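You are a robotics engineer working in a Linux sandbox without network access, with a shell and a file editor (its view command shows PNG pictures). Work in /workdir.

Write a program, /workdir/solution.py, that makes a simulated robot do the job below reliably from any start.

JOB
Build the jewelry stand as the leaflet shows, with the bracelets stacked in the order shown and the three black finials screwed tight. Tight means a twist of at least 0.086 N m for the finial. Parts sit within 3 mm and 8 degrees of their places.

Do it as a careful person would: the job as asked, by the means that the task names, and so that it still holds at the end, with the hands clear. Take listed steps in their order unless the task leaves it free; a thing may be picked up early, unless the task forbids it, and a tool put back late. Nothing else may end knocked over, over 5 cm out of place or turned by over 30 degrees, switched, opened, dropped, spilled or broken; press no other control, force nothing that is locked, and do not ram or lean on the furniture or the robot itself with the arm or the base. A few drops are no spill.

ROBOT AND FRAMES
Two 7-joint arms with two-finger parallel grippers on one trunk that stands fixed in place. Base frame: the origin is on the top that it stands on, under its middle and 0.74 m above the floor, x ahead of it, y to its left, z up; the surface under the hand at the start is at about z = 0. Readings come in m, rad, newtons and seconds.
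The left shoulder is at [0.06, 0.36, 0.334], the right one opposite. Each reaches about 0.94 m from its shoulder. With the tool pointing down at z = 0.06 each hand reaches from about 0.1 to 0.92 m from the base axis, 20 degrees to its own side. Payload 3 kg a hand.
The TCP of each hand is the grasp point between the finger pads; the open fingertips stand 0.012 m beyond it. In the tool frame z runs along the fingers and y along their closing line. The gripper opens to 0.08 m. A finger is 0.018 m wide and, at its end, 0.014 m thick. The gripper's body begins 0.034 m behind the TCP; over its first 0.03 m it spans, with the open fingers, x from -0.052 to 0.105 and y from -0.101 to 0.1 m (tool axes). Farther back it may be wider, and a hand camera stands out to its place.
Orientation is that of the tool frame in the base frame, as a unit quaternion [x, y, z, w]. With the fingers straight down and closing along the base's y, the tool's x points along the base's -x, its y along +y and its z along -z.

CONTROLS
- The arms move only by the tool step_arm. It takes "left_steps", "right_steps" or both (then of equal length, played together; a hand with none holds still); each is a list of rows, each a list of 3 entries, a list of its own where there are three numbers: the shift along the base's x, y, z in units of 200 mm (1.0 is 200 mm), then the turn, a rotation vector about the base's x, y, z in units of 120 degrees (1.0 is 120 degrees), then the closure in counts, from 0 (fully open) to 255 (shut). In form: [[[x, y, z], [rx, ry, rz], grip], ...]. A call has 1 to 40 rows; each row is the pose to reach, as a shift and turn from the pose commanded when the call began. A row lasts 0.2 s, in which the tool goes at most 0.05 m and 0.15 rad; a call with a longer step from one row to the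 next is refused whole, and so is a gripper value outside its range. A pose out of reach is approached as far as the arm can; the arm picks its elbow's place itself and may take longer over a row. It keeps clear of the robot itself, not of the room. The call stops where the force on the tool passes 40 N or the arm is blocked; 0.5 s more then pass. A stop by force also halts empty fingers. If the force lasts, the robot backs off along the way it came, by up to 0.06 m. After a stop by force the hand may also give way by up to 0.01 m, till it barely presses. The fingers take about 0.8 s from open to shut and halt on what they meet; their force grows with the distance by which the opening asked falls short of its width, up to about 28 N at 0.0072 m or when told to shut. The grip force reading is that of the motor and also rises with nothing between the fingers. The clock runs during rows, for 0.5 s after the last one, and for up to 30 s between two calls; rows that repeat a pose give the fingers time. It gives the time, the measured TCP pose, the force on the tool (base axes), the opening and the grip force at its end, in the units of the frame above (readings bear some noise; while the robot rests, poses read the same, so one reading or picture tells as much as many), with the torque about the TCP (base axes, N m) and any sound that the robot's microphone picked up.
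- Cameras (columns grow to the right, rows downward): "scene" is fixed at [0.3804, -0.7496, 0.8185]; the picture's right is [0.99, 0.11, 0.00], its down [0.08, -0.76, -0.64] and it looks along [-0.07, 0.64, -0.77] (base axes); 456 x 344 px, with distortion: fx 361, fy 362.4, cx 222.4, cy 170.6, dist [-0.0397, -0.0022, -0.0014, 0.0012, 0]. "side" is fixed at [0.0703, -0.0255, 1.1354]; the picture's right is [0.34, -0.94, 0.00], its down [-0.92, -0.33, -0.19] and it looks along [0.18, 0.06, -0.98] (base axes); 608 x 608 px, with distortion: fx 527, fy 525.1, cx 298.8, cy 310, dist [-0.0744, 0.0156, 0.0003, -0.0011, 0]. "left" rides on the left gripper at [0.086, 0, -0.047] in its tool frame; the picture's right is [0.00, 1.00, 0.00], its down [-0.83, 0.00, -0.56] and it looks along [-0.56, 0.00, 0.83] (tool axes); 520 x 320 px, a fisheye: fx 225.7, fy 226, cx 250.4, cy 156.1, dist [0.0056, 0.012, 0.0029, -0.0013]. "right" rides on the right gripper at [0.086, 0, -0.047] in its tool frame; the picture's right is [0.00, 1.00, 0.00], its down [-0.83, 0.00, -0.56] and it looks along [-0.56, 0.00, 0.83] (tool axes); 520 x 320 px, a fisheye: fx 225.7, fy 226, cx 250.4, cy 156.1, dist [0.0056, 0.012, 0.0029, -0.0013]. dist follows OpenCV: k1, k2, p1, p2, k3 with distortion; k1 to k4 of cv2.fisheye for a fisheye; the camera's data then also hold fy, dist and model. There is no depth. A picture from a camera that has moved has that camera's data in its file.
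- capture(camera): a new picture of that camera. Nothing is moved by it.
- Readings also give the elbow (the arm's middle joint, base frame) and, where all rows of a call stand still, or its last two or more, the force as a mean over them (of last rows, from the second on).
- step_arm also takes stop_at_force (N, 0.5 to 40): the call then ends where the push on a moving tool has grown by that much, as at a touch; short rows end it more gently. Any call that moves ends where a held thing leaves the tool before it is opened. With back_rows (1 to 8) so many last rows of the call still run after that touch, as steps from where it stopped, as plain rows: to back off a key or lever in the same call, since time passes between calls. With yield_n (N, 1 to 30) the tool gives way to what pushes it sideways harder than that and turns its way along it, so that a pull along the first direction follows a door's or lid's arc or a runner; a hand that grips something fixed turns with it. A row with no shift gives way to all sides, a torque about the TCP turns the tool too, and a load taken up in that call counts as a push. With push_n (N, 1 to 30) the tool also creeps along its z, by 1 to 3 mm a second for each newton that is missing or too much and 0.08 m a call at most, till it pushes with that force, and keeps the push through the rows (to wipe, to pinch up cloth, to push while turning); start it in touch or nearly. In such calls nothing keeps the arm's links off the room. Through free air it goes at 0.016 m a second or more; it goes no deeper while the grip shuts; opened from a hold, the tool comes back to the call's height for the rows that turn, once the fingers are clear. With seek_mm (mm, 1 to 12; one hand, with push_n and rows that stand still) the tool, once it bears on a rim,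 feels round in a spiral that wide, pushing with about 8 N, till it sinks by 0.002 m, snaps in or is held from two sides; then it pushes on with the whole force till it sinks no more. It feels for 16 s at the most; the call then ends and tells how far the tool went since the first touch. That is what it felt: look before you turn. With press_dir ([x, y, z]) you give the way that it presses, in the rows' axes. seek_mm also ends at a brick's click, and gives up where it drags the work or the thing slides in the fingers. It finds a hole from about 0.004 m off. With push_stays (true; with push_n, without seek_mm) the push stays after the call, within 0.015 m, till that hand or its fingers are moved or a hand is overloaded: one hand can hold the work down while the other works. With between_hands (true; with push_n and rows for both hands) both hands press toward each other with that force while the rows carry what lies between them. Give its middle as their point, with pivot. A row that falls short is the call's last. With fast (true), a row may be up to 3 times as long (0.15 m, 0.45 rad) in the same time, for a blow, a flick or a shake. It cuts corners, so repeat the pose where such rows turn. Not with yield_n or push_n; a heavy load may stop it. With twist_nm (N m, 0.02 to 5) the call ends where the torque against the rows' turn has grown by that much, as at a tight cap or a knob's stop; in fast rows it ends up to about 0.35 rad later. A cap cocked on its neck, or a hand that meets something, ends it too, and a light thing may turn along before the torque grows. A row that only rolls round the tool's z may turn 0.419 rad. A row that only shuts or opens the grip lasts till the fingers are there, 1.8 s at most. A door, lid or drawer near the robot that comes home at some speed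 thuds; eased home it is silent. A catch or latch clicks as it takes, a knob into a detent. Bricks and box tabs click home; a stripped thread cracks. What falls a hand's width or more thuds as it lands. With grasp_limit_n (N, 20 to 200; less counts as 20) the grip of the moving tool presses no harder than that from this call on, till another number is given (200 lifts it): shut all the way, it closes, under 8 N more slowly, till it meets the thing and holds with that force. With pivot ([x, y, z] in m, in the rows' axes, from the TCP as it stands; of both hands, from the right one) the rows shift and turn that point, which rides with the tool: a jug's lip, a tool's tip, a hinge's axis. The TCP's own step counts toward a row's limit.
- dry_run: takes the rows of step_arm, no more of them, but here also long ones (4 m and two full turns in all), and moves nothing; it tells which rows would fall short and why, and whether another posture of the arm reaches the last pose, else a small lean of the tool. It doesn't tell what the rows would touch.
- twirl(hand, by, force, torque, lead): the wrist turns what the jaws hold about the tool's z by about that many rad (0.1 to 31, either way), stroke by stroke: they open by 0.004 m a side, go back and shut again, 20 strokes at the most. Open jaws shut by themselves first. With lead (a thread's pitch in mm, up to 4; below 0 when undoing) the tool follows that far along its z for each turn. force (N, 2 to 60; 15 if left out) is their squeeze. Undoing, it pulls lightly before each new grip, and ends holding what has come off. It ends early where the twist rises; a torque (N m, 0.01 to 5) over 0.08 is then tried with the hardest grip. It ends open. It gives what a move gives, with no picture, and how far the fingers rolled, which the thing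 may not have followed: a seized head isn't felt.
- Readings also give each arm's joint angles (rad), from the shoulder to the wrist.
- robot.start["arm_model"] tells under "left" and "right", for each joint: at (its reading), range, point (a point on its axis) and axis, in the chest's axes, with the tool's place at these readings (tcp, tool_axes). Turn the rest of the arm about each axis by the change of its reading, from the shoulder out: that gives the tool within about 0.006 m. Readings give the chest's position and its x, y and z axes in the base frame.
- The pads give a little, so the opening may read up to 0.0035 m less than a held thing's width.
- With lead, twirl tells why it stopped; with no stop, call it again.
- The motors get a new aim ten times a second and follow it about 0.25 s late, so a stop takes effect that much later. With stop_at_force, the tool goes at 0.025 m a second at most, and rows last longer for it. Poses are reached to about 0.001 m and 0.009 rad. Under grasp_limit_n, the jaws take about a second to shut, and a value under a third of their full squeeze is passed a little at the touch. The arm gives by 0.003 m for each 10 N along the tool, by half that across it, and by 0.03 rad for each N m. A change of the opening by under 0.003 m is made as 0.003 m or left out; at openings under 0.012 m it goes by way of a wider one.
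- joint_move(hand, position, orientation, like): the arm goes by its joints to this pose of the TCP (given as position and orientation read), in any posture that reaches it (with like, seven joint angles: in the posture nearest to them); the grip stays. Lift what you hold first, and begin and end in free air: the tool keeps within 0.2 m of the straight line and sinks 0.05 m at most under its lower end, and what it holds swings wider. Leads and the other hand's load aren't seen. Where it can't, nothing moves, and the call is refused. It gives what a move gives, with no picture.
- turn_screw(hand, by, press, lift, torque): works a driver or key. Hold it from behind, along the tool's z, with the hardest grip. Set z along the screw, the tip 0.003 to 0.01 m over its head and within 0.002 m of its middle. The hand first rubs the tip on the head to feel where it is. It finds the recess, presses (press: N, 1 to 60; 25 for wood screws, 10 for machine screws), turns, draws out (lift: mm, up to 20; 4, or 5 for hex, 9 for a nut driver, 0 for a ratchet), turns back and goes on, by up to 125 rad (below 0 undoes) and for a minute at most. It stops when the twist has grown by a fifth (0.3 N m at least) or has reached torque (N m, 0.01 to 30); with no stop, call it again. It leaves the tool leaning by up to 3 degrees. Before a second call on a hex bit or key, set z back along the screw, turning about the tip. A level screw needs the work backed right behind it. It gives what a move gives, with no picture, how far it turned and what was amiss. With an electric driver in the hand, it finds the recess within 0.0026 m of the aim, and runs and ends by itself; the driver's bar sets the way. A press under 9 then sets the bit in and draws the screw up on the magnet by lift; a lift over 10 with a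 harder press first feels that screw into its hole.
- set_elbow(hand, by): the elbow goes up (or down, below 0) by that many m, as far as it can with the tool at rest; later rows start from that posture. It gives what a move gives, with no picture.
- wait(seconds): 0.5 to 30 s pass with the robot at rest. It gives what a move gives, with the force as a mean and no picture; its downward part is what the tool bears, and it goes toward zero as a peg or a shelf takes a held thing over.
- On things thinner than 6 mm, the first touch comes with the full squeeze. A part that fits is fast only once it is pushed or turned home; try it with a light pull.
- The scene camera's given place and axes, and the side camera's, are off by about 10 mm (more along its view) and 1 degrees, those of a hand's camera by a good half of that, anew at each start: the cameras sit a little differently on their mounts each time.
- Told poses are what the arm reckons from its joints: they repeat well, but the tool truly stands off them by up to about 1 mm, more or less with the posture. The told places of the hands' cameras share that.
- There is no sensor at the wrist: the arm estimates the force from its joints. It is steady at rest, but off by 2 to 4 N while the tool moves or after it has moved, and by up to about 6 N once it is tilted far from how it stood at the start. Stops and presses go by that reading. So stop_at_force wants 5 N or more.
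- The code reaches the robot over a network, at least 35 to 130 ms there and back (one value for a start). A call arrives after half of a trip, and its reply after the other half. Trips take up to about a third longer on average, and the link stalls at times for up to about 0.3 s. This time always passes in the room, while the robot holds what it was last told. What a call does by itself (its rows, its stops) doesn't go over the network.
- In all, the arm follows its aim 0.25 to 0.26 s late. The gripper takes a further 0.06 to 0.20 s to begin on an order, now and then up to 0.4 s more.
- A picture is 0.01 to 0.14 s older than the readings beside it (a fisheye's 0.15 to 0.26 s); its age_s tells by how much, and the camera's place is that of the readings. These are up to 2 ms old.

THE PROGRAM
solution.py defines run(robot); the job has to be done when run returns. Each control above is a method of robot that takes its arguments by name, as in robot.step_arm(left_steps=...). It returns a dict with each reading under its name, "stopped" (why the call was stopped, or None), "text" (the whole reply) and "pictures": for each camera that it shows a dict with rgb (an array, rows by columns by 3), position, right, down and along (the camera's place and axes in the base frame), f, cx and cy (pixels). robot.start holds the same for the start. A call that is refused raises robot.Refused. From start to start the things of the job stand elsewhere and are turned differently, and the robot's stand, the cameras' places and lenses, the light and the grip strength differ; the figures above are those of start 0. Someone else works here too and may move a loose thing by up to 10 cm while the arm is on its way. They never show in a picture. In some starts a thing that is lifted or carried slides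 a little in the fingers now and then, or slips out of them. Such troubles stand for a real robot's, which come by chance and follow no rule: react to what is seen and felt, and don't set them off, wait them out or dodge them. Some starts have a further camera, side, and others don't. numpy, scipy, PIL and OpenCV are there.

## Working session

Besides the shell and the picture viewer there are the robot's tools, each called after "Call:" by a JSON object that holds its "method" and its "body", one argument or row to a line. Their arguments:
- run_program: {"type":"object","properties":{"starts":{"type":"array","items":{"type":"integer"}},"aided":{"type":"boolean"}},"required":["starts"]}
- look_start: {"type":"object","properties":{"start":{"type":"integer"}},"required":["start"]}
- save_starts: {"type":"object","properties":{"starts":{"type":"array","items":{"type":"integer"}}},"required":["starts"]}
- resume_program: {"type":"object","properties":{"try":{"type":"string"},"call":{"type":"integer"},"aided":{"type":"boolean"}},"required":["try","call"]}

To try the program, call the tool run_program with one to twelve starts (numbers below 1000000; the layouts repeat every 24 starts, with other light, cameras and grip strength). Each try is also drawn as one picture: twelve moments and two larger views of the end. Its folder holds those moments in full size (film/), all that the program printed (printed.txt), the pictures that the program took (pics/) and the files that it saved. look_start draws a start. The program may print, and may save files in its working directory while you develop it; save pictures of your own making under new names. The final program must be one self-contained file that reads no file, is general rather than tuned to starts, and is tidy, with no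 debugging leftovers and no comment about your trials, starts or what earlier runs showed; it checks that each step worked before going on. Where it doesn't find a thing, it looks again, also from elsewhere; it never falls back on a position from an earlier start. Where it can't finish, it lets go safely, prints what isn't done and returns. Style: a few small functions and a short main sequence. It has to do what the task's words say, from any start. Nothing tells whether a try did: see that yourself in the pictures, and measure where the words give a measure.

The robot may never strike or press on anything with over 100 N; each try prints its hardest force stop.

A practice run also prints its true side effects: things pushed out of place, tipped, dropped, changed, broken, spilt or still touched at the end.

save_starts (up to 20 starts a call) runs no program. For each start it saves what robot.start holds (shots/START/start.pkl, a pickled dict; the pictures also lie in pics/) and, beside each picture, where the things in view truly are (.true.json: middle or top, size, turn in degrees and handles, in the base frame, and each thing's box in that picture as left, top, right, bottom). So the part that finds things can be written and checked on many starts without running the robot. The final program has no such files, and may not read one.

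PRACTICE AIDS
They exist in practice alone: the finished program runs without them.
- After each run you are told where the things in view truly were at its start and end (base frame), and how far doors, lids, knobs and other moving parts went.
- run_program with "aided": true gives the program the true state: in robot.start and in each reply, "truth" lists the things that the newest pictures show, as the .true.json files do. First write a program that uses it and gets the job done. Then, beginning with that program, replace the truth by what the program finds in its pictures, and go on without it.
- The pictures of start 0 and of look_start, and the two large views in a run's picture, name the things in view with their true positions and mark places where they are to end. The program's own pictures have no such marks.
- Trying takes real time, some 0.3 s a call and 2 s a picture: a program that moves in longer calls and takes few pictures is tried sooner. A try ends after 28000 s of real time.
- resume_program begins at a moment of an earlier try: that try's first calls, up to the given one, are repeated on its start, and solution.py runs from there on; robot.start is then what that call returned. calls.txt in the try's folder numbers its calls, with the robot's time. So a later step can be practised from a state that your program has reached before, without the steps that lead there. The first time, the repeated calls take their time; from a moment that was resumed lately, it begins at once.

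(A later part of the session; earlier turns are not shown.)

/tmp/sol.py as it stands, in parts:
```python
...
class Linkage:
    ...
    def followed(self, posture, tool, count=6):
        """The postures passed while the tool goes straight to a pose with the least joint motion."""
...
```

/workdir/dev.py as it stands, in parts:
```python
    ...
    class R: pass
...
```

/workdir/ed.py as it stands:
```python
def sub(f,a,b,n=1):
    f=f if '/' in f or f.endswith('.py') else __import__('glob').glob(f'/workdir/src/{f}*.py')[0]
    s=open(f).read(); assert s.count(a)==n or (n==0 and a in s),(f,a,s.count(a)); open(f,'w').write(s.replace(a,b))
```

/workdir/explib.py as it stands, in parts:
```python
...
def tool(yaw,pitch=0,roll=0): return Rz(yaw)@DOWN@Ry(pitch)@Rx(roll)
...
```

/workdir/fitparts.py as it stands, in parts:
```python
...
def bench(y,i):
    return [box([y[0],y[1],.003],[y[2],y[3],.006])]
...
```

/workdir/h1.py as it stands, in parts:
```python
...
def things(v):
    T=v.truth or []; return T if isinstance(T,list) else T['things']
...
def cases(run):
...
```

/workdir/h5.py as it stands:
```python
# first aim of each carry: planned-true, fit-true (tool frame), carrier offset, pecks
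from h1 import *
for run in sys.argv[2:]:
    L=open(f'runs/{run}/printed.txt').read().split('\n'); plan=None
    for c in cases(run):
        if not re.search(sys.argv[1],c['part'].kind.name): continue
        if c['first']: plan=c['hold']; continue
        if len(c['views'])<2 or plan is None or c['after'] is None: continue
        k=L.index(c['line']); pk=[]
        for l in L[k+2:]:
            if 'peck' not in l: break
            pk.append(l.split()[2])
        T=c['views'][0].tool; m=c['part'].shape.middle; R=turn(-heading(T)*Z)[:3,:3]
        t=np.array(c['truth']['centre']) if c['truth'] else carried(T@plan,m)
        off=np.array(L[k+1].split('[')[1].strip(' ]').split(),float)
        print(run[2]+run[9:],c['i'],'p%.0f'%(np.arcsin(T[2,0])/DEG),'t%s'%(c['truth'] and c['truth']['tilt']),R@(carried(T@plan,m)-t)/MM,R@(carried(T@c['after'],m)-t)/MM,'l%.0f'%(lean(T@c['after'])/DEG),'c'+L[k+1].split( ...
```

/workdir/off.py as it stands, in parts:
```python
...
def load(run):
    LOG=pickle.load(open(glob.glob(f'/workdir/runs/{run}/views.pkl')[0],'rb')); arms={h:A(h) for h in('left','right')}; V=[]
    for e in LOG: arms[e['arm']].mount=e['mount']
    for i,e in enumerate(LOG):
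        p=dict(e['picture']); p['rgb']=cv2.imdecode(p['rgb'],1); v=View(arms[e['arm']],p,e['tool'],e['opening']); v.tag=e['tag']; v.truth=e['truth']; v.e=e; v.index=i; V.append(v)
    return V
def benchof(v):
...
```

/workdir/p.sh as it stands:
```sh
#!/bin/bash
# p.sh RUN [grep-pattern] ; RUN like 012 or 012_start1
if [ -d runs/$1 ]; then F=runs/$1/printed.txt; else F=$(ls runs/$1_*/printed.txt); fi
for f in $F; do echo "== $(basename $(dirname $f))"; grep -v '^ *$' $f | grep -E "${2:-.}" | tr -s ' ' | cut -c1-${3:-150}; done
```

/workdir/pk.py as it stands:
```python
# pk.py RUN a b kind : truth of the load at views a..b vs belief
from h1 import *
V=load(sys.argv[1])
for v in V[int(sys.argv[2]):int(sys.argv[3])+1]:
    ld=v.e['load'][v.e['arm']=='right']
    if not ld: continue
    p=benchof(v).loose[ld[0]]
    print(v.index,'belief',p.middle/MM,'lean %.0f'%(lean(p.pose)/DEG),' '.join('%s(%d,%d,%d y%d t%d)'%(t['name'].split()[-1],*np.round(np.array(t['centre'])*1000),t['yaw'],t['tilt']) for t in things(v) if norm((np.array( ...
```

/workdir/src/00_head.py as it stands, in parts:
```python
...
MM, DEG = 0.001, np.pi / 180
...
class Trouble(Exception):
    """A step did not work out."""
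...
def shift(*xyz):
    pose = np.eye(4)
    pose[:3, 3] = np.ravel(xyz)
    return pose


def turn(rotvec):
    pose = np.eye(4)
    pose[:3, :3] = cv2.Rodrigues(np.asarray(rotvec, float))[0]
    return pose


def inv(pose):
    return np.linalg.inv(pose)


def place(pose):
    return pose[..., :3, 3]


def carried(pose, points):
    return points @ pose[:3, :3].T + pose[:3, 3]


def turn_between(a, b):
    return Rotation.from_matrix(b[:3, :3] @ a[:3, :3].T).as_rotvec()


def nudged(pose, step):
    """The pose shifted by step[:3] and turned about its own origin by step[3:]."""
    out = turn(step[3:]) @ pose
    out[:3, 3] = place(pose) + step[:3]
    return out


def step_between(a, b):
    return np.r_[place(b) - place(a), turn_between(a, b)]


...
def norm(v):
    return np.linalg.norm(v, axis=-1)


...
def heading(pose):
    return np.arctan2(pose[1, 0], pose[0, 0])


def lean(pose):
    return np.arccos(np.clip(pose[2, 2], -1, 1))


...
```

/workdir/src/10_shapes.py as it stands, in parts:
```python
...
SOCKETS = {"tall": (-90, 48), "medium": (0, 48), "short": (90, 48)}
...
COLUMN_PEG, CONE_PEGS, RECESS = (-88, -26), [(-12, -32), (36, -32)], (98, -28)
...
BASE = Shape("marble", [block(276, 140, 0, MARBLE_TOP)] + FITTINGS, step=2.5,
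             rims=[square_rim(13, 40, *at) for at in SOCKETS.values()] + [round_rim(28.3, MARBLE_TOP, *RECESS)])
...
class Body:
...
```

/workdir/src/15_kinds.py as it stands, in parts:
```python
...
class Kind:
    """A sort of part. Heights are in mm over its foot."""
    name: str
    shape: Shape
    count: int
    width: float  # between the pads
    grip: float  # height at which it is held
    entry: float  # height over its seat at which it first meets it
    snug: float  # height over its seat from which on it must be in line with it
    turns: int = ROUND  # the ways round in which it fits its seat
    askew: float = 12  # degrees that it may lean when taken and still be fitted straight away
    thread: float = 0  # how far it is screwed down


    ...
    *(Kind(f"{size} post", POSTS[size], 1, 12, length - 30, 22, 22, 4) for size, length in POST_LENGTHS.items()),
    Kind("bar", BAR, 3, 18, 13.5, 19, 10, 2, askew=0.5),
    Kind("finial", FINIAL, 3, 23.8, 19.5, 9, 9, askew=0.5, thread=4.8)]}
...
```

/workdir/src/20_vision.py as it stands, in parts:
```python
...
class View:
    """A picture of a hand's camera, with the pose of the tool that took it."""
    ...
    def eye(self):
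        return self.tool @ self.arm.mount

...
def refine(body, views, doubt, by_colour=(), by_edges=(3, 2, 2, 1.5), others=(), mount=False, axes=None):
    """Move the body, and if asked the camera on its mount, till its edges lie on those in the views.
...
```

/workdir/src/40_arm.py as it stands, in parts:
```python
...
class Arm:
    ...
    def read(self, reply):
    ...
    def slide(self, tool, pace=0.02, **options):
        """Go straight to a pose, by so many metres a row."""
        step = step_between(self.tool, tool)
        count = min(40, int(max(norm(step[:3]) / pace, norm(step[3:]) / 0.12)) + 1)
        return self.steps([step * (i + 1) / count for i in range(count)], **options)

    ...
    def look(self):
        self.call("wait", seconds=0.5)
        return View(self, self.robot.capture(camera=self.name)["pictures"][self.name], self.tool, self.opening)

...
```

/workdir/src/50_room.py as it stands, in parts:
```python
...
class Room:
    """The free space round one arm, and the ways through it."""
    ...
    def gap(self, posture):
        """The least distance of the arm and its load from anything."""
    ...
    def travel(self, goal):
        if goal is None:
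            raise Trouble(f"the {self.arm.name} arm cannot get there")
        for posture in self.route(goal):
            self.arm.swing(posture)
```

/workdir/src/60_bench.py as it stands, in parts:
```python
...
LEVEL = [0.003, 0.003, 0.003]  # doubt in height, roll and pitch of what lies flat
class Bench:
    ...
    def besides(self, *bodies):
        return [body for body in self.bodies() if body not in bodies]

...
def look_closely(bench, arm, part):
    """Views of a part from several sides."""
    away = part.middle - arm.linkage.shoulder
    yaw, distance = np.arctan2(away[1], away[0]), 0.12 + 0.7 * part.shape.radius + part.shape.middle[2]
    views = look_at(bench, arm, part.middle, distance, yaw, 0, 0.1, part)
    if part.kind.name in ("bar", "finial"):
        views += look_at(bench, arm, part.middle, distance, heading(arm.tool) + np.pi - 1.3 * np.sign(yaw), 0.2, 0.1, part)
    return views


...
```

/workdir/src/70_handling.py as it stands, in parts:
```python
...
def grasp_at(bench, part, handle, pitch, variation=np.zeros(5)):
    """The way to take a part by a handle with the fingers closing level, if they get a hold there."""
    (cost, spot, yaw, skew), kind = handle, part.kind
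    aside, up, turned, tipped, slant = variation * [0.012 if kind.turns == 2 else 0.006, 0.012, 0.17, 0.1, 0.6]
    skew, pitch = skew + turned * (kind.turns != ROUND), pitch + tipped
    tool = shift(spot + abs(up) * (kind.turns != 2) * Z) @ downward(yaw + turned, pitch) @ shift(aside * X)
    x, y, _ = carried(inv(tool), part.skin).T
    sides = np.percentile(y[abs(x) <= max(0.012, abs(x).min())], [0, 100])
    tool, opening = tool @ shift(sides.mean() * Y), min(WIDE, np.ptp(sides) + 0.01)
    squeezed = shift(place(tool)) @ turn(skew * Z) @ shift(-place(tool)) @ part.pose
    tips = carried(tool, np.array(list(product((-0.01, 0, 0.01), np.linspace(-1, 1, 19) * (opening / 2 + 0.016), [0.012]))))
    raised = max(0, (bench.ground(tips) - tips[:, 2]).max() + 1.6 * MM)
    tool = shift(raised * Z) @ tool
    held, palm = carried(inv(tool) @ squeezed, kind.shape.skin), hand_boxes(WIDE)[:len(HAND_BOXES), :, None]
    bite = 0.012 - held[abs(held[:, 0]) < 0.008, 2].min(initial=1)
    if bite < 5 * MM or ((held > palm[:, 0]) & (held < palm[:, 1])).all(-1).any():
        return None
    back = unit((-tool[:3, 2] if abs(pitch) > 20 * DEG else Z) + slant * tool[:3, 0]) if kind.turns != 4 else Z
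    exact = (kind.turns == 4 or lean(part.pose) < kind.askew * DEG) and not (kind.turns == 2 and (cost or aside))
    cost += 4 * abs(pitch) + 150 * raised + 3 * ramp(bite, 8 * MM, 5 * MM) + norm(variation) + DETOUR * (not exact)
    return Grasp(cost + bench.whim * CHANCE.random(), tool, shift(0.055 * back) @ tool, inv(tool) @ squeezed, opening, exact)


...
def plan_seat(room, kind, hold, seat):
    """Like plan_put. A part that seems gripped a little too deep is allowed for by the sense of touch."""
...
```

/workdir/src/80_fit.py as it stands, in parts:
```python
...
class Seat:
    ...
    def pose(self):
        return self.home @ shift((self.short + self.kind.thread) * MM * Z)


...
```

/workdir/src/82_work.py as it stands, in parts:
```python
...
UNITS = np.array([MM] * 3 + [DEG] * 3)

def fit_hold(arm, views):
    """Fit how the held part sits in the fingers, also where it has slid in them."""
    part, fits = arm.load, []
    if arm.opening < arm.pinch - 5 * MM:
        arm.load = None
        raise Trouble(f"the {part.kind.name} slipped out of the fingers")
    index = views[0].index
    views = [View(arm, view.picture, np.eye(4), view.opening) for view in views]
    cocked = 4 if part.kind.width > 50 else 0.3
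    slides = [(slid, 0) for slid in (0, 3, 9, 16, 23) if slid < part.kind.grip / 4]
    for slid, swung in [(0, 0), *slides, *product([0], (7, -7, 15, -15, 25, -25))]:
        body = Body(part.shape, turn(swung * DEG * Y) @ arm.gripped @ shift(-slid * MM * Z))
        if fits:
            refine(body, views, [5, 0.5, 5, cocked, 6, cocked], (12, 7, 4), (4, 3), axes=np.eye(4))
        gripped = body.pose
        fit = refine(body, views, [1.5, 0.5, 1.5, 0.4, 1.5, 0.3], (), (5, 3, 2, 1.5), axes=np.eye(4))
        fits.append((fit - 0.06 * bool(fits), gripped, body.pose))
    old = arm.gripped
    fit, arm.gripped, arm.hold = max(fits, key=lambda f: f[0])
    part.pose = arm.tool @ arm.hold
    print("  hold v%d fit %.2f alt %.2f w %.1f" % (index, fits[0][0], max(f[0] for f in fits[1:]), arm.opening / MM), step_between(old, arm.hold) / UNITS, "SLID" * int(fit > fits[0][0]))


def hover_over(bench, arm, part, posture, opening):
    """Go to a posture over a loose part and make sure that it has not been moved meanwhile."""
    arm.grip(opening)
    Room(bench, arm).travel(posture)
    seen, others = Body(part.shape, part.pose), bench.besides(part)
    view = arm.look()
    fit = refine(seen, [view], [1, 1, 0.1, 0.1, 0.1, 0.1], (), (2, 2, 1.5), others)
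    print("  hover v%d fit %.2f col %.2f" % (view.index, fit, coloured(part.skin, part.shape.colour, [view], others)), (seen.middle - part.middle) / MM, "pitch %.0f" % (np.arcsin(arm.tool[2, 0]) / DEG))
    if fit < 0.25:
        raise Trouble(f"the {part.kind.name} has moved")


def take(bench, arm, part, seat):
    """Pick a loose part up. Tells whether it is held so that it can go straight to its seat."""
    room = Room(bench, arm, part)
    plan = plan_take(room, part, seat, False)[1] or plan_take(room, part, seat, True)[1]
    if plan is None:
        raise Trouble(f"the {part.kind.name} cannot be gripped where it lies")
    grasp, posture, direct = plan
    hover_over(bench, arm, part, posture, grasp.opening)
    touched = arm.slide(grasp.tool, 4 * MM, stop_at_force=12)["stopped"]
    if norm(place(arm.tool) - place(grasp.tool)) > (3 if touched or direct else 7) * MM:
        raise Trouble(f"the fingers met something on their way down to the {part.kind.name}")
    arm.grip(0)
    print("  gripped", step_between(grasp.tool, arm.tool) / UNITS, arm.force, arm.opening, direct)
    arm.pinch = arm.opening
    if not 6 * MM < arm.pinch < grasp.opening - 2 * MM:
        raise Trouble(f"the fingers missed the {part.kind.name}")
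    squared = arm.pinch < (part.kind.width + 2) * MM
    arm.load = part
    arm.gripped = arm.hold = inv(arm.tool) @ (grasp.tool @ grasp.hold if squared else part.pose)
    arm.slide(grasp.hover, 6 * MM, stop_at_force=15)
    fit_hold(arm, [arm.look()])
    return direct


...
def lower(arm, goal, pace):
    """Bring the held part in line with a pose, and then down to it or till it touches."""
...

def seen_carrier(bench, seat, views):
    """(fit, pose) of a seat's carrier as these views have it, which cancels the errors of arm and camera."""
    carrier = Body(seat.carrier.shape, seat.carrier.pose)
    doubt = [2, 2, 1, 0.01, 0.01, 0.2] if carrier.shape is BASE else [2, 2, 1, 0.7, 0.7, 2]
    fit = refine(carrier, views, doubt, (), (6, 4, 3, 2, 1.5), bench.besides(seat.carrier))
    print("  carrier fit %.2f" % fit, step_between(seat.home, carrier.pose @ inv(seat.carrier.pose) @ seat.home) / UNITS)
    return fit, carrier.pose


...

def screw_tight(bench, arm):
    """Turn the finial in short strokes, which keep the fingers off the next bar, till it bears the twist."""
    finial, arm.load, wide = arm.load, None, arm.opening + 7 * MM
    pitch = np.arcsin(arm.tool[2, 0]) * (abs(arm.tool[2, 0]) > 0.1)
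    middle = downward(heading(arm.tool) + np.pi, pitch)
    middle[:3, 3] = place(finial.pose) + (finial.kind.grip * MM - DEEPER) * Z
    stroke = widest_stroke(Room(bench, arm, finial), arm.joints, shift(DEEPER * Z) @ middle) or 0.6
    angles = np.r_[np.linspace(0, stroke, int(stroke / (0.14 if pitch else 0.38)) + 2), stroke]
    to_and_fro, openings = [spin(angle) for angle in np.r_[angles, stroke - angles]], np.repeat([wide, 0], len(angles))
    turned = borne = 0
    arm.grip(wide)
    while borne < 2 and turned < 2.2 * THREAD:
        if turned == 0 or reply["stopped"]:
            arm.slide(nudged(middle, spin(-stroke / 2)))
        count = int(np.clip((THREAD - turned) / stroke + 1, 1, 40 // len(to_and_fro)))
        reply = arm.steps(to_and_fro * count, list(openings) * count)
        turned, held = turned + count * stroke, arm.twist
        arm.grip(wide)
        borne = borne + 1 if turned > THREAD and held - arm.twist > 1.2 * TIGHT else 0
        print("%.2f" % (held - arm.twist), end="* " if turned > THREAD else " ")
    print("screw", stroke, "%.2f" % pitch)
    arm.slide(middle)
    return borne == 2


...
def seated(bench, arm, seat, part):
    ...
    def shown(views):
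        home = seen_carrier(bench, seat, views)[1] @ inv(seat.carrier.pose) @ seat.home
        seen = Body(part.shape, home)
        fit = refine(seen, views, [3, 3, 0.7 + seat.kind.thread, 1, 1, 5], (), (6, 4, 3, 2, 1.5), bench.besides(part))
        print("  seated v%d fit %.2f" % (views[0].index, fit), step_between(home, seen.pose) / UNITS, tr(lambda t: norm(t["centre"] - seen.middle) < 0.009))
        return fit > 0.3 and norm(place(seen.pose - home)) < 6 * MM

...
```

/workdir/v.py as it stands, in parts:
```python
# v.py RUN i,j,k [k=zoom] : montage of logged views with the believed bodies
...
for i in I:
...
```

```bash
cd /workdir && cat > h6.py <<'E'
# aim error of variants
from h1 import *
from collections import defaultdict
D=defaultdict(list)
def tight(b,vs,d,others=(),axes=None): b=Body(b.shape,b.pose); refine(b,vs,d,(),(5,3,2,1.5),others,axes=axes); return b.pose
for run in sys.argv[1:]:
    plan=None
    for c in cases(run):
        k=c['part'].kind.name.split()[-1]
        if c['first']:
            plan=c['hold']
            continue
        if len(c['views'])<2 or plan is None or not c['truth'] or c['truth']['tilt']>15: continue
        vs=c['views']; T=vs[0].tool; part=c['part']; m=part.shape.middle; R=turn(-heading(T)*Z)[:2,:3]; b=c['bench']
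        t=np.array(c['truth']['centre']); hv=[View(v.arm,v.picture,np.eye(4),v.opening) for v in vs]; up=inv(T); up[:3,3]=0
        if abs(carried(T@plan,m)-t)[2]>2.2*MM: plan=None; continue
        H={'plan':plan,'xy':tight(Body(part.shape,plan),hv,[1,1,.01,*[1 if k=='post' else .01]*2,.01],axes=up),'free':tight(Body(part.shape,plan),hv,[1.5,.5,1.5,.4,1.5,.3],axes=np.eye(4))}
        tb=[x for x in things(vs[0]) if 'base' in x['name']]
        if not tb: continue
        TB=shift(*tb[0]['centre'][:2],b.base.pose[2,3])@turn(tb[0]['yaw']*DEG*Z)
        mid=(place(vs[0].tool@plan)+place(vs[1].tool@plan))/2
        spot=min([*SOCKETS.values(),COLUMN_PEG,*CONE_PEGS,RECESS],key=lambda s:norm((carried(b.base.pose,np.r_[s,0]*MM)-mid)[:2])); spot=np.r_[np.array(spot)*MM,mid[2]-.03 if k in('bar','finial') else .03]
        nom=carried(b.base.pose,spot); true=carried(TB,spot)
        def via(body,d): return carried(tight(body,vs,d,b.besides(body))@inv(body.pose),nom)
        C={'nom':nom,'base':via(b.base,[2,2,.01,.01,.01,.2]),'basez':via(b.base,[2,2,1,.01,.01,.2])}
        if k in('bar','finial'):
            near=lambda n:min((p for p in b.fitted if n in p.kind.name),key=lambda p:norm((p.middle-nom)[:2]))
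            C['post']=via(near('post'),[2,2,.01,.01,.01,1])
            if k=='finial': C['bar']=via(near('bar'),[2,2,.01,.01,.01,5])
        for hn,h in H.items():
            for cn,cc in C.items(): D[k,hn,cn].append(R@((cc-true)-(carried(T@h,m)-t))/MM)
        plan=None
pickle.dump(dict(D),open('/tmp/h6.pkl','wb'))
np.set_printoptions(precision=2)
for k,hn in sorted({x[:2] for x in D}): print(k,hn,len(D[k,hn,'nom']),' '.join('%s%s'%(x[2],np.sqrt(np.mean(np.square(v),axis=0))) for x,v in D.items() if x[:2]==(k,hn)))
E
R="019_start5 019_start9 $(ls runs | grep ^020)"; python3 h6.py $R; python3 - <<'E'
from h1 import *
for run,i in(('020_start15',186),('020_start16',182),('020_start4',178),('020_start6',355)):
    V=load(run); p=benchof(V[i-1]).loose[V[i-1].e['load'][V[i].e['arm']=='right'][0]]
    print(run,[(t['centre'],t['tilt']) for k in(2,1) for t in things(V[i-k]) if t['name']=='finial' and norm((t['centre']-p.middle)[:2])<.045])
E
```

```text
bar free 25 nom[0.8  0.84] base[0.91 0.97] basez[0.86 0.94] post[0.84 0.5 ]
bar plan 25 nom[0.56 0.78] base[0.64 0.99] basez[0.63 0.96] post[0.64 0.5 ]
bar xy 25 nom[0.91 0.83] base[0.99 0.92] basez[1.01 0.89] post[0.85 0.49]
bracelet free 29 nom[0.78 0.66] base[0.92 0.68] basez[0.94 0.8 ]
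bracelet plan 29 nom[0.88 0.86] base[0.91 0.83] basez[0.9  0.94]
bracelet xy 29 nom[0.69 0.78] base[0.53 0.8 ] basez[0.59 0.9 ]
column free 10 nom[0.6  0.43] base[0.67 0.4 ] basez[0.63 0.35]
column plan 10 nom[0.73 0.49] base[0.75 0.56] basez[0.72 0.52]
column xy 10 nom[0.6  0.45] base[0.57 0.39] basez[0.54 0.35]
cone free 20 nom[0.54 0.43] base[0.59 0.5 ] basez[0.36 0.45]
cone plan 20 nom[0.61 0.44] base[0.75 0.64] basez[0.53 0.58]
cone xy 20 nom[0.9  0.43] base[0.91 0.51] basez[0.85 0.45]
cup free 10 nom[0.71 0.56] base[0.76 0.67] basez[0.6  0.45]
cup plan 10 nom[0.57 0.8 ] base[0.67 0.88] basez[0.54 0.64]
cup xy 10 nom[0.98 0.57] base[0.88 0.65] basez[0.98 0.42]
finial free 14 nom[0.63 0.77] base[0.6  0.89] basez[0.6  0.83] post[1.02 0.51] bar[0.84 0.51]
finial plan 14 nom[0.57 0.78] base[0.69 0.91] basez[0.69 0.84] post[0.97 0.61] bar[0.81 0.53]
finial xy 14 nom[1.12 0.77] base[1.27 0.86] basez[1.24 0.8 ] post[1.34 0.55] bar[1.32 0.56]
post free 30 nom[1.1  0.59] base[0.99 0.68] basez[0.99 0.64]
post plan 30 nom[0.88 0.59] base[0.79 0.78] basez[0.78 0.74]
post xy 30 nom[1.07 0.58] base[0.91 0.67] basez[0.96 0.63]
020_start15 [([0.238, 0.397, 0.012], 0), ([0.267, 0.406, 0.057], 1)]
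020_start16 [([0.358, 0.416, 0.018], 0), ([0.359, 0.416, 0.073], 1)]
020_start4 [([0.249, 0.305, 0.018], 0), ([0.257, 0.276, 0.063], 0)]
020_start6 [([0.379, 0.472, 0.018], 0), ([0.379, 0.471, 0.072], 1)]
```

```bash
cd /workdir
cat > h7.py <<'E'
from h1 import *
from collections import defaultdict
def fits(part,gripped,views,T):
    down=T[:3,:3].T@-Z; S=[]; W=[]
    for slid in range(0,int(part.kind.grip/6)+4,3):
        b=Body(part.shape,shift(slid*MM*down)@gripped)
        S.append((refine(b,views,[1,.5,1,.3,.5,.3],(),(5,3,2,1.5),axes=np.eye(4))-.06*(slid>0),b.pose))
    cocked=4 if part.kind.width>50 else .3
    for sw in (0,8,-8,16,-16,25,-25):
        b=Body(part.shape,turn(sw*DEG*Y)@gripped)
        refine(b,views,[3,.5,3,cocked,6,cocked],(12,7,4),(4,3),axes=np.eye(4))
        W.append((refine(b,views,[1.5,.5,1.5,.4,1.5,.3],(),(5,3,2,1.5),axes=np.eye(4)),b.pose))
    return S,W,down
for run in sys.argv[1:]:
    g=None; D=defaultdict(list); n=0
    for c in cases(run):
        if c['first'] or g is None: g=c['hold']; n=0
        n+=1
        if n>2 or not c['truth']: continue
        T=c['views'][0].tool; m=c['part'].shape.middle
        vs=[View(v.arm,v.picture,np.eye(4),v.opening) for v in c['views']]
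        S,W,down=fits(c['part'],g,vs,T); s=max(S,key=lambda f:f[0]); w=max(W,key=lambda f:f[0])
        drop=(carried(s[1],m)-carried(g,m))@down/MM; tdrop=(carried(T@g,m)-c['truth']['centre'])[2]/MM; tsw=abs(lean(T@g)/DEG-c['truth']['tilt'])
        D[c['part'].kind.name.split()[-1][:4]].append(s[0])
        if drop>1.3 or abs(tdrop)>1.8 or tsw>3 or w[0]-s[0]>.12: print(run[2]+run[9:],c['i'],c['part'].kind.name[:6],'drop %.1f true %.1f fit %.2f | swung %.0f true %.0f fit %.2f'%(drop,tdrop,s[0],norm(turn_between(g,w[1]))/DEG,tsw,w[0]))
    print(run,' '.join('%s %.2f'%(k,np.min(v)) for k,v in sorted(D.items())))
E
(python3 h7.py 019_start3 019_start9 020_start0 020_start1 020_start2 > /tmp/o1 &  python3 h7.py 020_start4 020_start6 020_start10 020_start15 020_start16 > /tmp/o2; wait); cat /tmp/o1 /tmp/o2; python3 h5.py post 019_start5 019_start9 $(ls runs | grep ^020) | awk -F']' '{printf "%s;", $NF}'
```

```text
93 37 column drop -1.2 true -0.5 fit 0.63 | swung 0 true 0 fit 0.89
93 78 red br drop -0.7 true 2.2 fit 0.47 | swung 5 true 5 fit 0.74
93 79 red br drop -0.5 true 2.7 fit 0.45 | swung 5 true 3 fit 0.79
93 123 yellow drop -0.5 true -0.8 fit 0.60 | swung 0 true 0 fit 0.79
93 130 teal b drop -0.3 true 1.9 fit 0.38 | swung 6 true 6 fit 0.85
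93 131 teal b drop -0.6 true 1.7 fit 0.44 | swung 6 true 5 fit 0.79
93 214 tall p drop 18.4 true 16.0 fit 0.52 | swung 2 true 1 fit 0.52
93 215 tall p drop 18.0 true 15.7 fit 0.47 | swung 1 true 0 fit 0.45
93 251 bar drop -1.1 true -1.9 fit 0.68 | swung 25 true 2 fit 0.73
93 278 bar drop 4.9 true 9.9 fit 0.37 | swung 11 true 10 fit 0.58
93 296 finial drop -0.9 true -0.0 fit 0.73 | swung 1 true 0 fit 0.93
93 314 finial drop -0.0 true 1.2 fit 0.58 | swung 24 true 17 fit 0.71
93 315 finial drop 0.0 true 1.1 fit 0.54 | swung 26 true 21 fit 0.72
93 405 finial drop -0.8 true -0.5 fit 0.77 | swung 0 true 0 fit 0.94
019_start3 bar 0.37 brac 0.38 colu 0.63 cone 0.72 cup 0.77 fini 0.54 post 0.47
99 37 column drop -0.9 true -1.0 fit 0.73 | swung 1 true 0 fit 0.94
99 81 yellow drop 0.7 true 3.1 fit 0.73 | swung 1 true 1 fit 0.76
99 82 yellow drop 0.8 true 2.5 fit 0.84 | swung 1 true 1 fit 0.84
99 181 finial drop -0.1 true -0.1 fit 0.72 | swung 23 true 1 fit 0.91
99 188 finial drop -0.9 true -0.5 fit 0.60 | swung 7 true 0 fit 0.81
99 189 finial drop -1.9 true -0.3 fit 0.66 | swung 2 true 0 fit 0.86
99 198 finial drop 2.4 true 2.8 fit 0.66 | swung 5 true 3 fit 0.71
99 199 finial drop 0.2 true 2.9 fit 0.83 | swung 11 true 1 fit 0.93
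019_start9 bar 0.17 brac 0.63 colu 0.73 cone 0.83 cup 0.82 fini 0.60 post 0.63
00 59 red br drop -0.5 true 0.4 fit 0.53 | swung 3 true 0 fit 0.65
00 142 bar drop 0.6 true 1.0 fit 0.62 | swung 1 true 3 fit 0.61
00 143 bar drop 0.7 true 0.7 fit 0.54 | swung 1 true 3 fit 0.53
00 149 bar drop 1.3 true -0.8 fit 0.41 | swung 0 true 1 fit 0.56
00 150 bar drop -1.6 true -0.5 fit 0.54 | swung 0 true 2 fit 0.69
00 173 bar drop 1.5 true 2.1 fit 0.59 | swung 1 true 1 fit 0.60
00 174 bar drop 1.3 true 1.5 fit 0.65 | swung 1 true 1 fit 0.71
020_start0 bar 0.41 brac 0.51 colu 0.88 cone 0.80 cup 0.79 post 0.67
01 126 bar drop -0.3 true -0.4 fit 0.47 | swung 6 true 5 fit 0.52
01 127 bar drop -0.8 true 0.2 fit 0.53 | swung 6 true 8 fit 0.58
01 143 bar drop -0.4 true -0.7 fit 0.38 | swung 12 true 2 fit 0.51
01 144 bar drop 0.3 true -0.3 fit 0.23 | swung 12 true 2 fit 0.67
020_start1 bar 0.23 brac 0.63 colu 0.93 cone 0.76 cup 0.89 fini 0.86 post 0.59
02 109 bar drop -0.4 true -0.2 fit 0.55 | swung 14 true 0 fit 0.68
02 237 bar drop 0.6 true 0.5 fit 0.61 | swung 4 true 8 fit 0.68
02 238 bar drop 0.1 true 0.0 fit 0.63 | swung 1 true 8 fit 0.63
02 287 bar drop 4.4 true -0.4 fit 0.55 | swung 2 true 2 fit 0.73
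020_start2 bar 0.54 brac 0.71 colu 0.79 cone 0.82 cup 0.79 post 0.53
04 54 red br drop 0.3 true 0.7 fit 0.60 | swung 4 true 0 fit 0.79
020_start4 bar 0.53 brac 0.60 colu 0.82 cone 0.75 cup 0.88 fini 0.80 post 0.64
06 105 bar drop 1.6 true -0.0 fit 0.63 | swung 3 true 0 fit 0.69
06 115 bar drop -0.2 true -0.4 fit 0.40 | swung 1 true 9 fit 0.44
06 116 bar drop 1.3 true -0.7 fit 0.42 | swung 2 true 8 fit 0.46
06 287 finial drop -0.6 true -0.3 fit 0.72 | swung 1 true 0 fit 0.92
06 354 finial drop -0.5 true 0.1 fit 0.72 | swung 7 true 0 fit 0.86
020_start6 bar 0.40 brac 0.77 colu 0.84 cone 0.85 cup 0.78 fini 0.72 post 0.62
010 129 bar drop 0.3 true -0.1 fit 0.51 | swung 9 true 0 fit 0.67
020_start10 bar 0.51 brac 0.68 colu 0.78 cone 0.81 cup 0.82 post 0.57
015 143 bar drop -0.3 true -0.5 fit 0.48 | swung 6 true 0 fit 0.62
015 161 finial drop 2.5 true -0.8 fit 0.81 | swung 8 true 0 fit 0.91
020_start15 bar 0.48 brac 0.61 colu 0.84 cone 0.72 cup 0.88 fini 0.73 post 0.64
016 119 bar drop 0.9 true 1.9 fit 0.60 | swung 4 true 2 fit 0.70
016 164 finial drop -1.1 true 0.1 fit 0.66 | swung 0 true 0 fit 0.91
016 175 finial drop -0.9 true 0.8 fit 0.73 | swung 8 true 3 fit 0.88
016 181 finial drop -0.8 true -0.2 fit 0.67 | swung 7 true 0 fit 0.93
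016 182 finial drop -1.2 true -0.3 fit 0.73 | swung 7 true 0 fit 0.90
020_start16 bar 0.60 brac 0.63 colu 0.83 cone 0.93 cup 0.92 fini 0.66 post 0.64
 1 -1.1; 1 -1.0; 1 -0.7; 1 -0.5; 1 -0.9; 3 21.6 -0.5; 1 -0.4; 1 -0.2; 1 -0.8; 2 19.8 -1.7; 1 -0.2; 1 -0.6; 1 0.4; 2 14.8 8.0; 6 14.7 14.6; 1 -0.3; 1 -1.0; 1 -0.3; 1 -0.8; 1 0.3; 1 -1.1; 1 -1.3; 1 -2.2; 1 -0.7; 1 -0.8; 1 -0.1; 1 -0.0; 2 21.1 -0.4; 1 -0.0; 1 -1.1;
```

```bash
cd /workdir && python3 - <<'E'
s=open('h7.py').read()
a=s.index('def fits'); b=s.index('for run in')
s=s[:a]+'''def fits(part,gripped,views,T):
    down=T[:3,:3].T@-Z
    def fitted(start,swing):
        b=Body(part.shape,start@gripped)
        refine(b,views,[3,2,3,*swing],(),(7,5,3),axes=np.eye(4))
        return refine(b,views,[2,2,2,*swing],(),(3,2,1.5),axes=np.eye(4)),b.pose
    S=[fitted(shift(slid*MM*down),[.3,1 if part.kind.turns==4 else .1,.3]) for slid in range(0,int(part.kind.grip/6)+4,3)]
    S=[(f-.06*(i>0),p) for i,(f,p) in enumerate(S)]
    c=3 if part.kind.width>50 else .3
    W=[fitted(turn(sw*DEG*Y),[c,3,.3]) for sw in range(-24,25,6)] if not part.kind.thread else S
    return S,W,down
'''+s[b:]
s=s.replace("or tsw>3 or","or (tsw>3 and c['part'].kind.name not in('bar','finial')) or").replace("    print(run,' '.join","    0 and print(run,' '.join")
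open('h7.py','w').write(s)
E
(python3 h7.py 019_start3 019_start9 020_start0 020_start1 020_start2 > /tmp/o1 &  python3 h7.py 020_start4 020_start6 020_start10 020_start15 020_start16 > /tmp/o2; wait); cat /tmp/o1 /tmp/o2; grep -l 'left 14.8' runs/020*/printed.txt;  ./p.sh 020_start10 . 100 | grep -A8 '^medium post'
```

```text
93 78 red br drop -1.0 true 2.2 fit 0.45 | swung 5 true 5 fit 0.73
93 79 red br drop -1.0 true 2.7 fit 0.42 | swung 5 true 3 fit 0.79
93 130 teal b drop -0.6 true 1.9 fit 0.39 | swung 6 true 6 fit 0.85
93 131 teal b drop -0.8 true 1.7 fit 0.46 | swung 6 true 5 fit 0.79
93 214 tall p drop 18.5 true 16.0 fit 0.58 | swung 3 true 1 fit 0.53
93 215 tall p drop 17.4 true 15.7 fit 0.49 | swung 3 true 0 fit 0.46
93 238 short  drop 1.6 true -0.1 fit 0.66 | swung 4 true 0 fit 0.71
93 251 bar drop -1.7 true -1.9 fit 0.68 | swung 1 true 2 fit 0.69
93 278 bar drop 8.3 true 9.9 fit 0.43 | swung 13 true 10 fit 0.60
99 81 yellow drop 0.2 true 3.1 fit 0.59 | swung 1 true 1 fit 0.76
99 82 yellow drop 0.3 true 2.5 fit 0.63 | swung 1 true 1 fit 0.84
99 198 finial drop 2.4 true 2.8 fit 0.70 | swung 0 true 3 fit 0.70
99 199 finial drop 0.4 true 2.9 fit 0.84 | swung 0 true 1 fit 0.84
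00 102 medium drop 2.2 true -0.4 fit 0.72 | swung 0 true 1 fit 0.72
00 150 bar drop -2.1 true -0.5 fit 0.52 | swung 0 true 2 fit 0.67
00 167 bar drop 0.5 true 1.0 fit 0.51 | swung 2 true 1 fit 0.68
00 173 bar drop 3.1 true 2.1 fit 0.65 | swung 1 true 1 fit 0.60
00 174 bar drop 2.8 true 1.5 fit 0.69 | swung 1 true 1 fit 0.73
01 82 tall p drop 3.6 true 0.2 fit 0.66 | swung 3 true 1 fit 0.67
01 92 medium drop 2.2 true -0.3 fit 0.62 | swung 1 true 0 fit 0.62
01 143 bar drop -1.3 true -0.7 fit 0.43 | swung 12 true 2 fit 0.65
01 144 bar drop 0.2 true -0.3 fit 0.36 | swung 12 true 2 fit 0.70
02 237 bar drop 1.9 true 0.5 fit 0.66 | swung 4 true 8 fit 0.69
02 273 bar drop 1.1 true 0.4 fit 0.61 | swung 5 true 1 fit 0.74
04 53 red br drop 0.4 true 0.7 fit 0.60 | swung 4 true 0 fit 0.76
04 54 red br drop 0.5 true 0.7 fit 0.61 | swung 5 true 0 fit 0.78
04 91 medium drop 1.7 true -0.0 fit 0.71 | swung 1 true 1 fit 0.72
04 98 short  drop 1.8 true -0.2 fit 0.69 | swung 7 true 0 fit 0.74
04 99 short  drop 4.3 true -0.2 fit 0.62 | swung 4 true 0 fit 0.64
06 77 tall p drop 1.9 true 0.4 fit 0.70 | swung 1 true 0 fit 0.74
06 78 tall p drop 1.7 true 0.3 fit 0.68 | swung 0 true 1 fit 0.68
06 95 short  drop 1.6 true 0.4 fit 0.63 | swung 0 true 1 fit 0.63
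06 105 bar drop 2.0 true -0.0 fit 0.65 | swung 4 true 0 fit 0.70
06 115 bar drop 2.0 true -0.4 fit 0.40 | swung 4 true 9 fit 0.45
06 116 bar drop 3.0 true -0.7 fit 0.45 | swung 4 true 8 fit 0.45
010 102 medium drop 2.5 true 0.7 fit 0.68 | swung 2 true 0 fit 0.73
010 103 medium drop 3.3 true 0.1 fit 0.58 | swung 2 true 1 fit 0.62
010 112 short  drop 2.7 true -0.8 fit 0.67 | swung 1 true 1 fit 0.68
010 129 bar drop 9.4 true -0.1 fit 0.65 | swung 5 true 0 fit 0.73
015 90 tall p drop 1.5 true -0.1 fit 0.69 | swung 1 true 0 fit 0.74
015 98 medium drop 2.6 true -0.6 fit 0.61 | swung 1 true 0 fit 0.62
016 82 tall p drop 1.3 true 0.7 fit 0.78 | swung 2 true 0 fit 0.80
016 99 short  drop 1.7 true 0.3 fit 0.68 | swung 1 true 0 fit 0.68
016 119 bar drop 4.2 true 1.9 fit 0.64 | swung 4 true 2 fit 0.70
runs/020_start10/printed.txt
runs/020_start6/printed.txt
medium post left [386.18 184.01 91. ]
 hover v101 fit 0.71 col 0.82 [ 0.5 -0.49 -0.01] pitch -0
 gripped [-0.7 -0.04 -0.2 0. -0. -0.11] [-0.6 2.3 -1.2] 0.012 True
 hold v102 fit 0.67 alt 0.60 w 12.0 [-2.43 0.67 1.15 -0.2 -0.58 -0. ] 
 hold v103 fit 0.60 alt 0.61 w 12.0 [3.65 0.29 7.35 0.31 6.27 0.2 ] SLID
 carrier fit 0.74 [-0.17 0.59 -0.63 0. 0. -0.4 ]
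 peck left 14.8 [-0.6 1.4 0. ] True [ 0.24 -0.41 14.78 0.13 -0.21 -0.02]
 peck left 8.0 [0.4 1.4 0.2] True [ 1.33 -0.22 8.04 0.26 -0.44 0.08]
 carrier fit 0.84 [ 0.33 0.5 -0.65 -0. -0. -0.19]
```

```bash
cd /workdir && python3 - <<'E'
from ed import sub
s=open('src/82_work.py').read()
a=s.index('def fit_hold'); b=s.index('def hover_over')
s=s[:a]+'''def fit_hold(arm, views):
    """Make sure that the part is still held, and fit how it sits in the fingers, in which it may have slid."""
    def fitted(start, swing, handicap):
        body = Body(kind.shape, start @ arm.gripped)
        refine(body, views, [3, 2, 3, *swing], (), (7, 5, 3), axes=np.eye(4))
        fit = refine(body, views, [1.5, 1.5, 1.5, *swing], (), (3, 2, 1.5), axes=np.eye(4))
        return fit - handicap, body.pose if handicap else arm.gripped, body.pose

    kind = arm.load.kind
    if arm.opening < arm.pinch - 5 * MM:
        arm.load = None
        raise Trouble(f"the {kind.name} slipped out of the fingers")
    if kind.small:
        return
    index, old = views[0].index, arm.gripped
    views = [View(arm, view.picture, np.eye(4), view.opening) for view in views]
    fits = [fitted(shift(-slid * MM * arm.tool[2, :3]), [0.3, 0.7, 0.3], 0.06 * bool(slid))
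            for slid in np.arange(0, kind.grip / 6 + 1, 3)]
    fits += [fitted(turn(swung * DEG * Y), [3 if kind.width > 50 else 0.3, 3, 0.3], 0.2) for swung in range(-18, 19, 6)]
    fit, arm.gripped, arm.hold = max(fits, key=lambda f: f[0])
    arm.load.pose = arm.tool @ arm.hold
    print("  hold v%d fit %.2f alt %.2f w %.1f" % (index, fits[0][0], max(f[0] for f in fits[1:]), arm.opening / MM), step_between(old, arm.hold) / UNITS, "SLID" * int(fit > fits[0][0]))


'''+s[b:]
a=s.index('def seen_carrier'); b=s.index('def screw_tight')
s=s[:a]+'''def seat_offset(bench, seat, views):
    """How well the views show a seat's carrier, and how far off its reckoned place they have the seat."""
    carrier = Body(seat.carrier.shape, seat.carrier.pose)
    doubt = [2, 2, 1, *LEVEL[1:], 0.2] if carrier.shape is BASE else [2, 2, *LEVEL, 1]
    fit = refine(carrier, views, doubt, (), (6, 4, 3, 2, 1.5), bench.besides(seat.carrier))
    offset = place(carrier.pose @ inv(seat.carrier.pose) @ seat.home - seat.home)
    print("  carrier fit %.2f" % fit, offset / MM, "v%d" % views[0].index)
    return fit, offset - (0.4 * offset).clip(-0.7 * MM, 0.7 * MM)


def take_aim(bench, arm, seat):
    """Hover over a seat and view it from both sides of the held part. Gives the pose that the part must reach."""
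    room, views = Room(bench, arm), []
    plan = plan_seat(room, seat.kind, arm.hold, seat)[1]
    if plan is None:
        return None
    room.travel(plan[1])
    for side in (1, -1):
        for aside, down in ((20, 10), (20, 0), (10, 0), (0, 0)):
            tool = shift(-down * MM * Z) @ arm.hover @ shift(side * aside * MM * Y)
            if room.gap(arm.linkage.followed(arm.joints, tool, 2)[-1]) > 6 * MM:
                break
        arm.slide(tool, 0.01)
        views.append(arm.look())
    fit_hold(arm, views)
    fit, offset = seat_offset(bench, seat, views)
    if fit < 0.25:
        raise Trouble(f"the seat of the {seat.kind.name} is not where it was")
    return shift(offset) @ plan[0]


def peck(arm, seat, goal):
    """Lower the held part to a pose or till it touches. Gives the height (mm) that is left."""
    kind = seat.kind
    lower(arm, shift((kind.snug - kind.thread + 6) * MM * Z) @ goal, 3 * MM)
    r = lower(arm, shift(-4 * MM * (not seat.short) * Z) @ goal, 1.2 * MM)
    print("  peck left %.1f" % ((arm.load.pose - goal)[2, 3] / MM), arm.force, bool(r["stopped"]), step_between(goal, arm.load.pose) / UNITS)
    return (arm.load.pose - goal)[2, 3] / MM


def put_in(bench, arm, seat):
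    """Bring the held part into its seat, feeling round for it if need be. Tells whether that could be done."""
    def back_off(height):
        arm.slide(shift(height * MM * Z) @ arm.tool, 3 * MM)

    kind = seat.kind
    for ring in (1.2, 2.2):
        goal = take_aim(bench, arm, seat)
        if goal is None:
            return False
        lower(arm, shift((kind.entry + 10 - seat.short) * MM * Z) @ goal, 3 * MM)
        entered = kind.snug / 2 + 1.5
        if kind.thread:  # a finial that has caught must not be lifted again, so first feel where the stud ends
            entered = peck(arm, seat, shift(6 * MM * arm.tool[:3, 1]) @ goal) - 2
            back_off(6)
        for aside in [0 * X] + [turn(angle * Z)[:3, 0] for angle in np.arange(0, 6, 1.5 / ring)]:
            left = peck(arm, seat, shift(ring * MM * aside) @ goal)
            if left < entered:
                arm.hover = shift((arm.hover - arm.tool)[2, 3] * Z) @ arm.tool
                return True
            back_off(6 + max(0, kind.snug - kind.thread - left))
        arm.slide(arm.hover, 5 * MM)
    return False


'''+s[b:]
open('src/82_work.py','w').write(s)
sub('82','home = seen_carrier(bench, seat, views)[1] @ inv(seat.carrier.pose) @ seat.home','home = shift(seat_offset(bench, seat, views)[1]) @ seat.home')
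sub('82','''    squared = arm.pinch < (part.kind.width + 2) * MM
    arm.load = part
    arm.gripped = arm.hold = inv(arm.tool) @ (grasp.tool @ grasp.hold if squared else part.pose)
''','''    hold = grasp.hold if arm.pinch < (part.kind.width + 2) * MM else inv(grasp.tool) @ part.pose
    strayed = step_between(np.eye(4), inv(arm.tool) @ grasp.tool) * [1, 0, 1, 0, 1, 0]  # the pads undo the rest
    arm.load = part
    arm.gripped = arm.hold = nudged(np.eye(4), strayed) @ hold
''')
sub('15','''    askew: float = 12  # degrees that it may lean when taken and still be fitted straight away
''','''    small: bool = False  # its pose in the fingers does not show well, so it has to be taken standing flat
''')
sub('15','askew=0.5','small=True',2)
sub('70','lean(part.pose) < kind.askew * DEG','lean(part.pose) < (0.5 if kind.small else 12) * DEG')
sub('60','if part.kind.name in ("bar", "finial"):\n        views','if part.kind.small:\n        views')
E
./p.sh 020_start0 '!!|^(cone|column|cup|bar) |Trying' 230 | head -5;  ./p.sh 020_start0 . 110 | tac | grep -m4 -B30 '^bar' | tac | head -24
```

```text
== 020_start0
cone right [447.67 -53.22 33.37]
cone left [398.14 160.83 36.53]
 !! joint_move was refused: it found no way there; nothing moved left [ 1.18 0.24 -0.32 2.9 0.69 -0.32 0.11] [ 0.21 -0.53 0.48 2.97 0.07 0.34 0.52]
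 !! joint_move was refused: it found no way there; nothing moved left [-1.58 0.11 2.43 2.47 2.48 -0.57 -1.85] [ 1.08 0.48 -0. 2.05 -0.1 0.98 -3.29]
bar left [386.24 395.12 9. ]
 settle v200 fit 0.53 lean 92.5 off flat 19.3 [384.01 398.68 9.84]
 hover v204 fit 0.72 col 0.87 [ 0.24 -0.44 -0.01] pitch -0
 gripped [-0.15 -0.67 -0.3 -0.33 -0.1 -0.11] [-0.3 -1.6 -1.2] 0.0096 False
 hold v205 fit 0.64 alt 0.63 w 9.6 [-1.46 -0.71 0.81 -0.02 -0.05 -0.23] 
 hold v206 fit 0.65 alt 0.63 w 9.6 [-1.15 -0.7 0.55 -0.02 0.17 -0.13] 
 set down [352.84 449.71 9.43] lean 92 0.05907025980766978 None
bar left [352.84 449.71 9.43]
 settle v207 fit 0.57 lean 94.3 off flat 19.6 [351.83 449.23 9.85]
 hover v211 fit 0.60 col 0.82 [ 0.57 -0.14 -0.01] pitch -0
bar left [359.98 435.46 9. ]
 settle v212 fit 0.46 lean 90.2 off flat 20.1 [358.57 437.49 10.99]
 hover v216 fit 0.58 col 0.86 [-0.09 -0.97 -0.01] pitch 0
bar left [366.95 423.86 9. ]
 settle v217 fit 0.48 lean 93.6 off flat 19.5 [365.33 427.26 9.89]
 hover v221 fit 0.53 col 0.78 [ 0.28 -0.01 -0.01] pitch 0
Traceback (most recent call last):
 File "solution.py", line 1651, in run
 try: main(robot)
 ~~~~^^^^^^^
 File "solution.py", line 1679, in run
 TAG[0]=seats[0].kind.name; fill(bench,seats)
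 ~~~~^^^^^^^^^^^^^
 File "solution.py", line 1617, in fill
```

```bash
cd /workdir && for s in 0 1 2 16; do ./p.sh 020_start$s . 90 | sed -n '/^bar/,$p' | grep -E 'settle|gripped' | awk '/settle/{printf "%.0f(%.0f) ",$6,$NF} /gripped/{printf "G "}'; echo; done; ./p.sh 020_start6 . 130 | grep -B3 -A3 'no finial' | sed -n '1,8p;24,30p'
```

```text
1(15) 1(15) G 93(11) G 4(12) G 1(15) G 91(10) G 91(11) G 93(0) 94(9) 94(10) 91(11) 89(10) 92(10) G 94(10) 90(11) 94(10) 
7(15) G 2(0) G 8(13) G 1(15) G 92(9) G 89(15) 0(15) G 1(17) G 1(18) G 1(0) G 
1(23) G 1(0) G 98(10) G 90(10) G 91(15) G 91(15) G 92(15) G 90(16) G 92(15) G 92(15) G 92(15) G 92(15) G 92(0) G 
1(16) G 92(11) G 1(9) G 0(15) G 89(16) G 91(0) 2(17) G 1(19) G 21(16) G 1(18) G 7(12) G 
 carrier fit 0.49 [ 0.09 -1.67 -0.11 0.6 -0.14 1.77]
 peck left 0.4 [ 2.1 -0.5 0.6] True [ 0.36 0.22 0.45 0.17 0.3 -0.18]
-0.01 0.04 0.04 -0.07 0.10 -0.02 0.01 0.17 -0.04 0.07 0.02 -0.05 -0.06 -0.03 -0.02 -0.02 0.03 -0.07 -0.05 0.06 -0.13 -0.05 -0.03 0
Trying again: no finial is in sight and within reach.
 base gain 0.00 [ 2.83 -0.37 0. 0. -0. 0.5 ]
 stock fini 0.88
Trying again: no finial is in sight and within reach.
 base gain -0.00 [ 2.68 -0.86 0. 0. -0. 0.57]
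 stock fini 0.18
finial left [379.46 474.12 14.72]
```

```bash
cd /workdir && python3 - <<'E'
from h1 import *
V=load('020_start6'); last=None
for v in V[20:]:
    b=benchof(v); s=str([(p.middle*1000).round().astype(int).tolist() for p in b.loose if p.kind.name=='finial'])
    if s!=last and not any(v.e['load']): print(v.index,s)
    last=s
print(b.mat.middle)
E
python3 v.py 020_start6 316,317,318,319 full
```

```text
20 [[212, 340, 19], [-40, 6, 19], [191, 553, 9]]
279 [[212, 340, 19], [-40, 6, 19], [194, 550, 11]]
282 [[212, 340, 19], [-40, 6, 19], [282, -126, 17]]
291 [[212, 340, 19], [-40, 6, 19]]
295 [[212, 341, 17], [-40, 6, 19]]
298 [[207, -126, 17], [-40, 6, 19]]
307 [[-40, 6, 19]]
349 [[379, 474, 15]]
353 [[379, 472, 17]]
358 []
[0.3 0.1 0. ]
```

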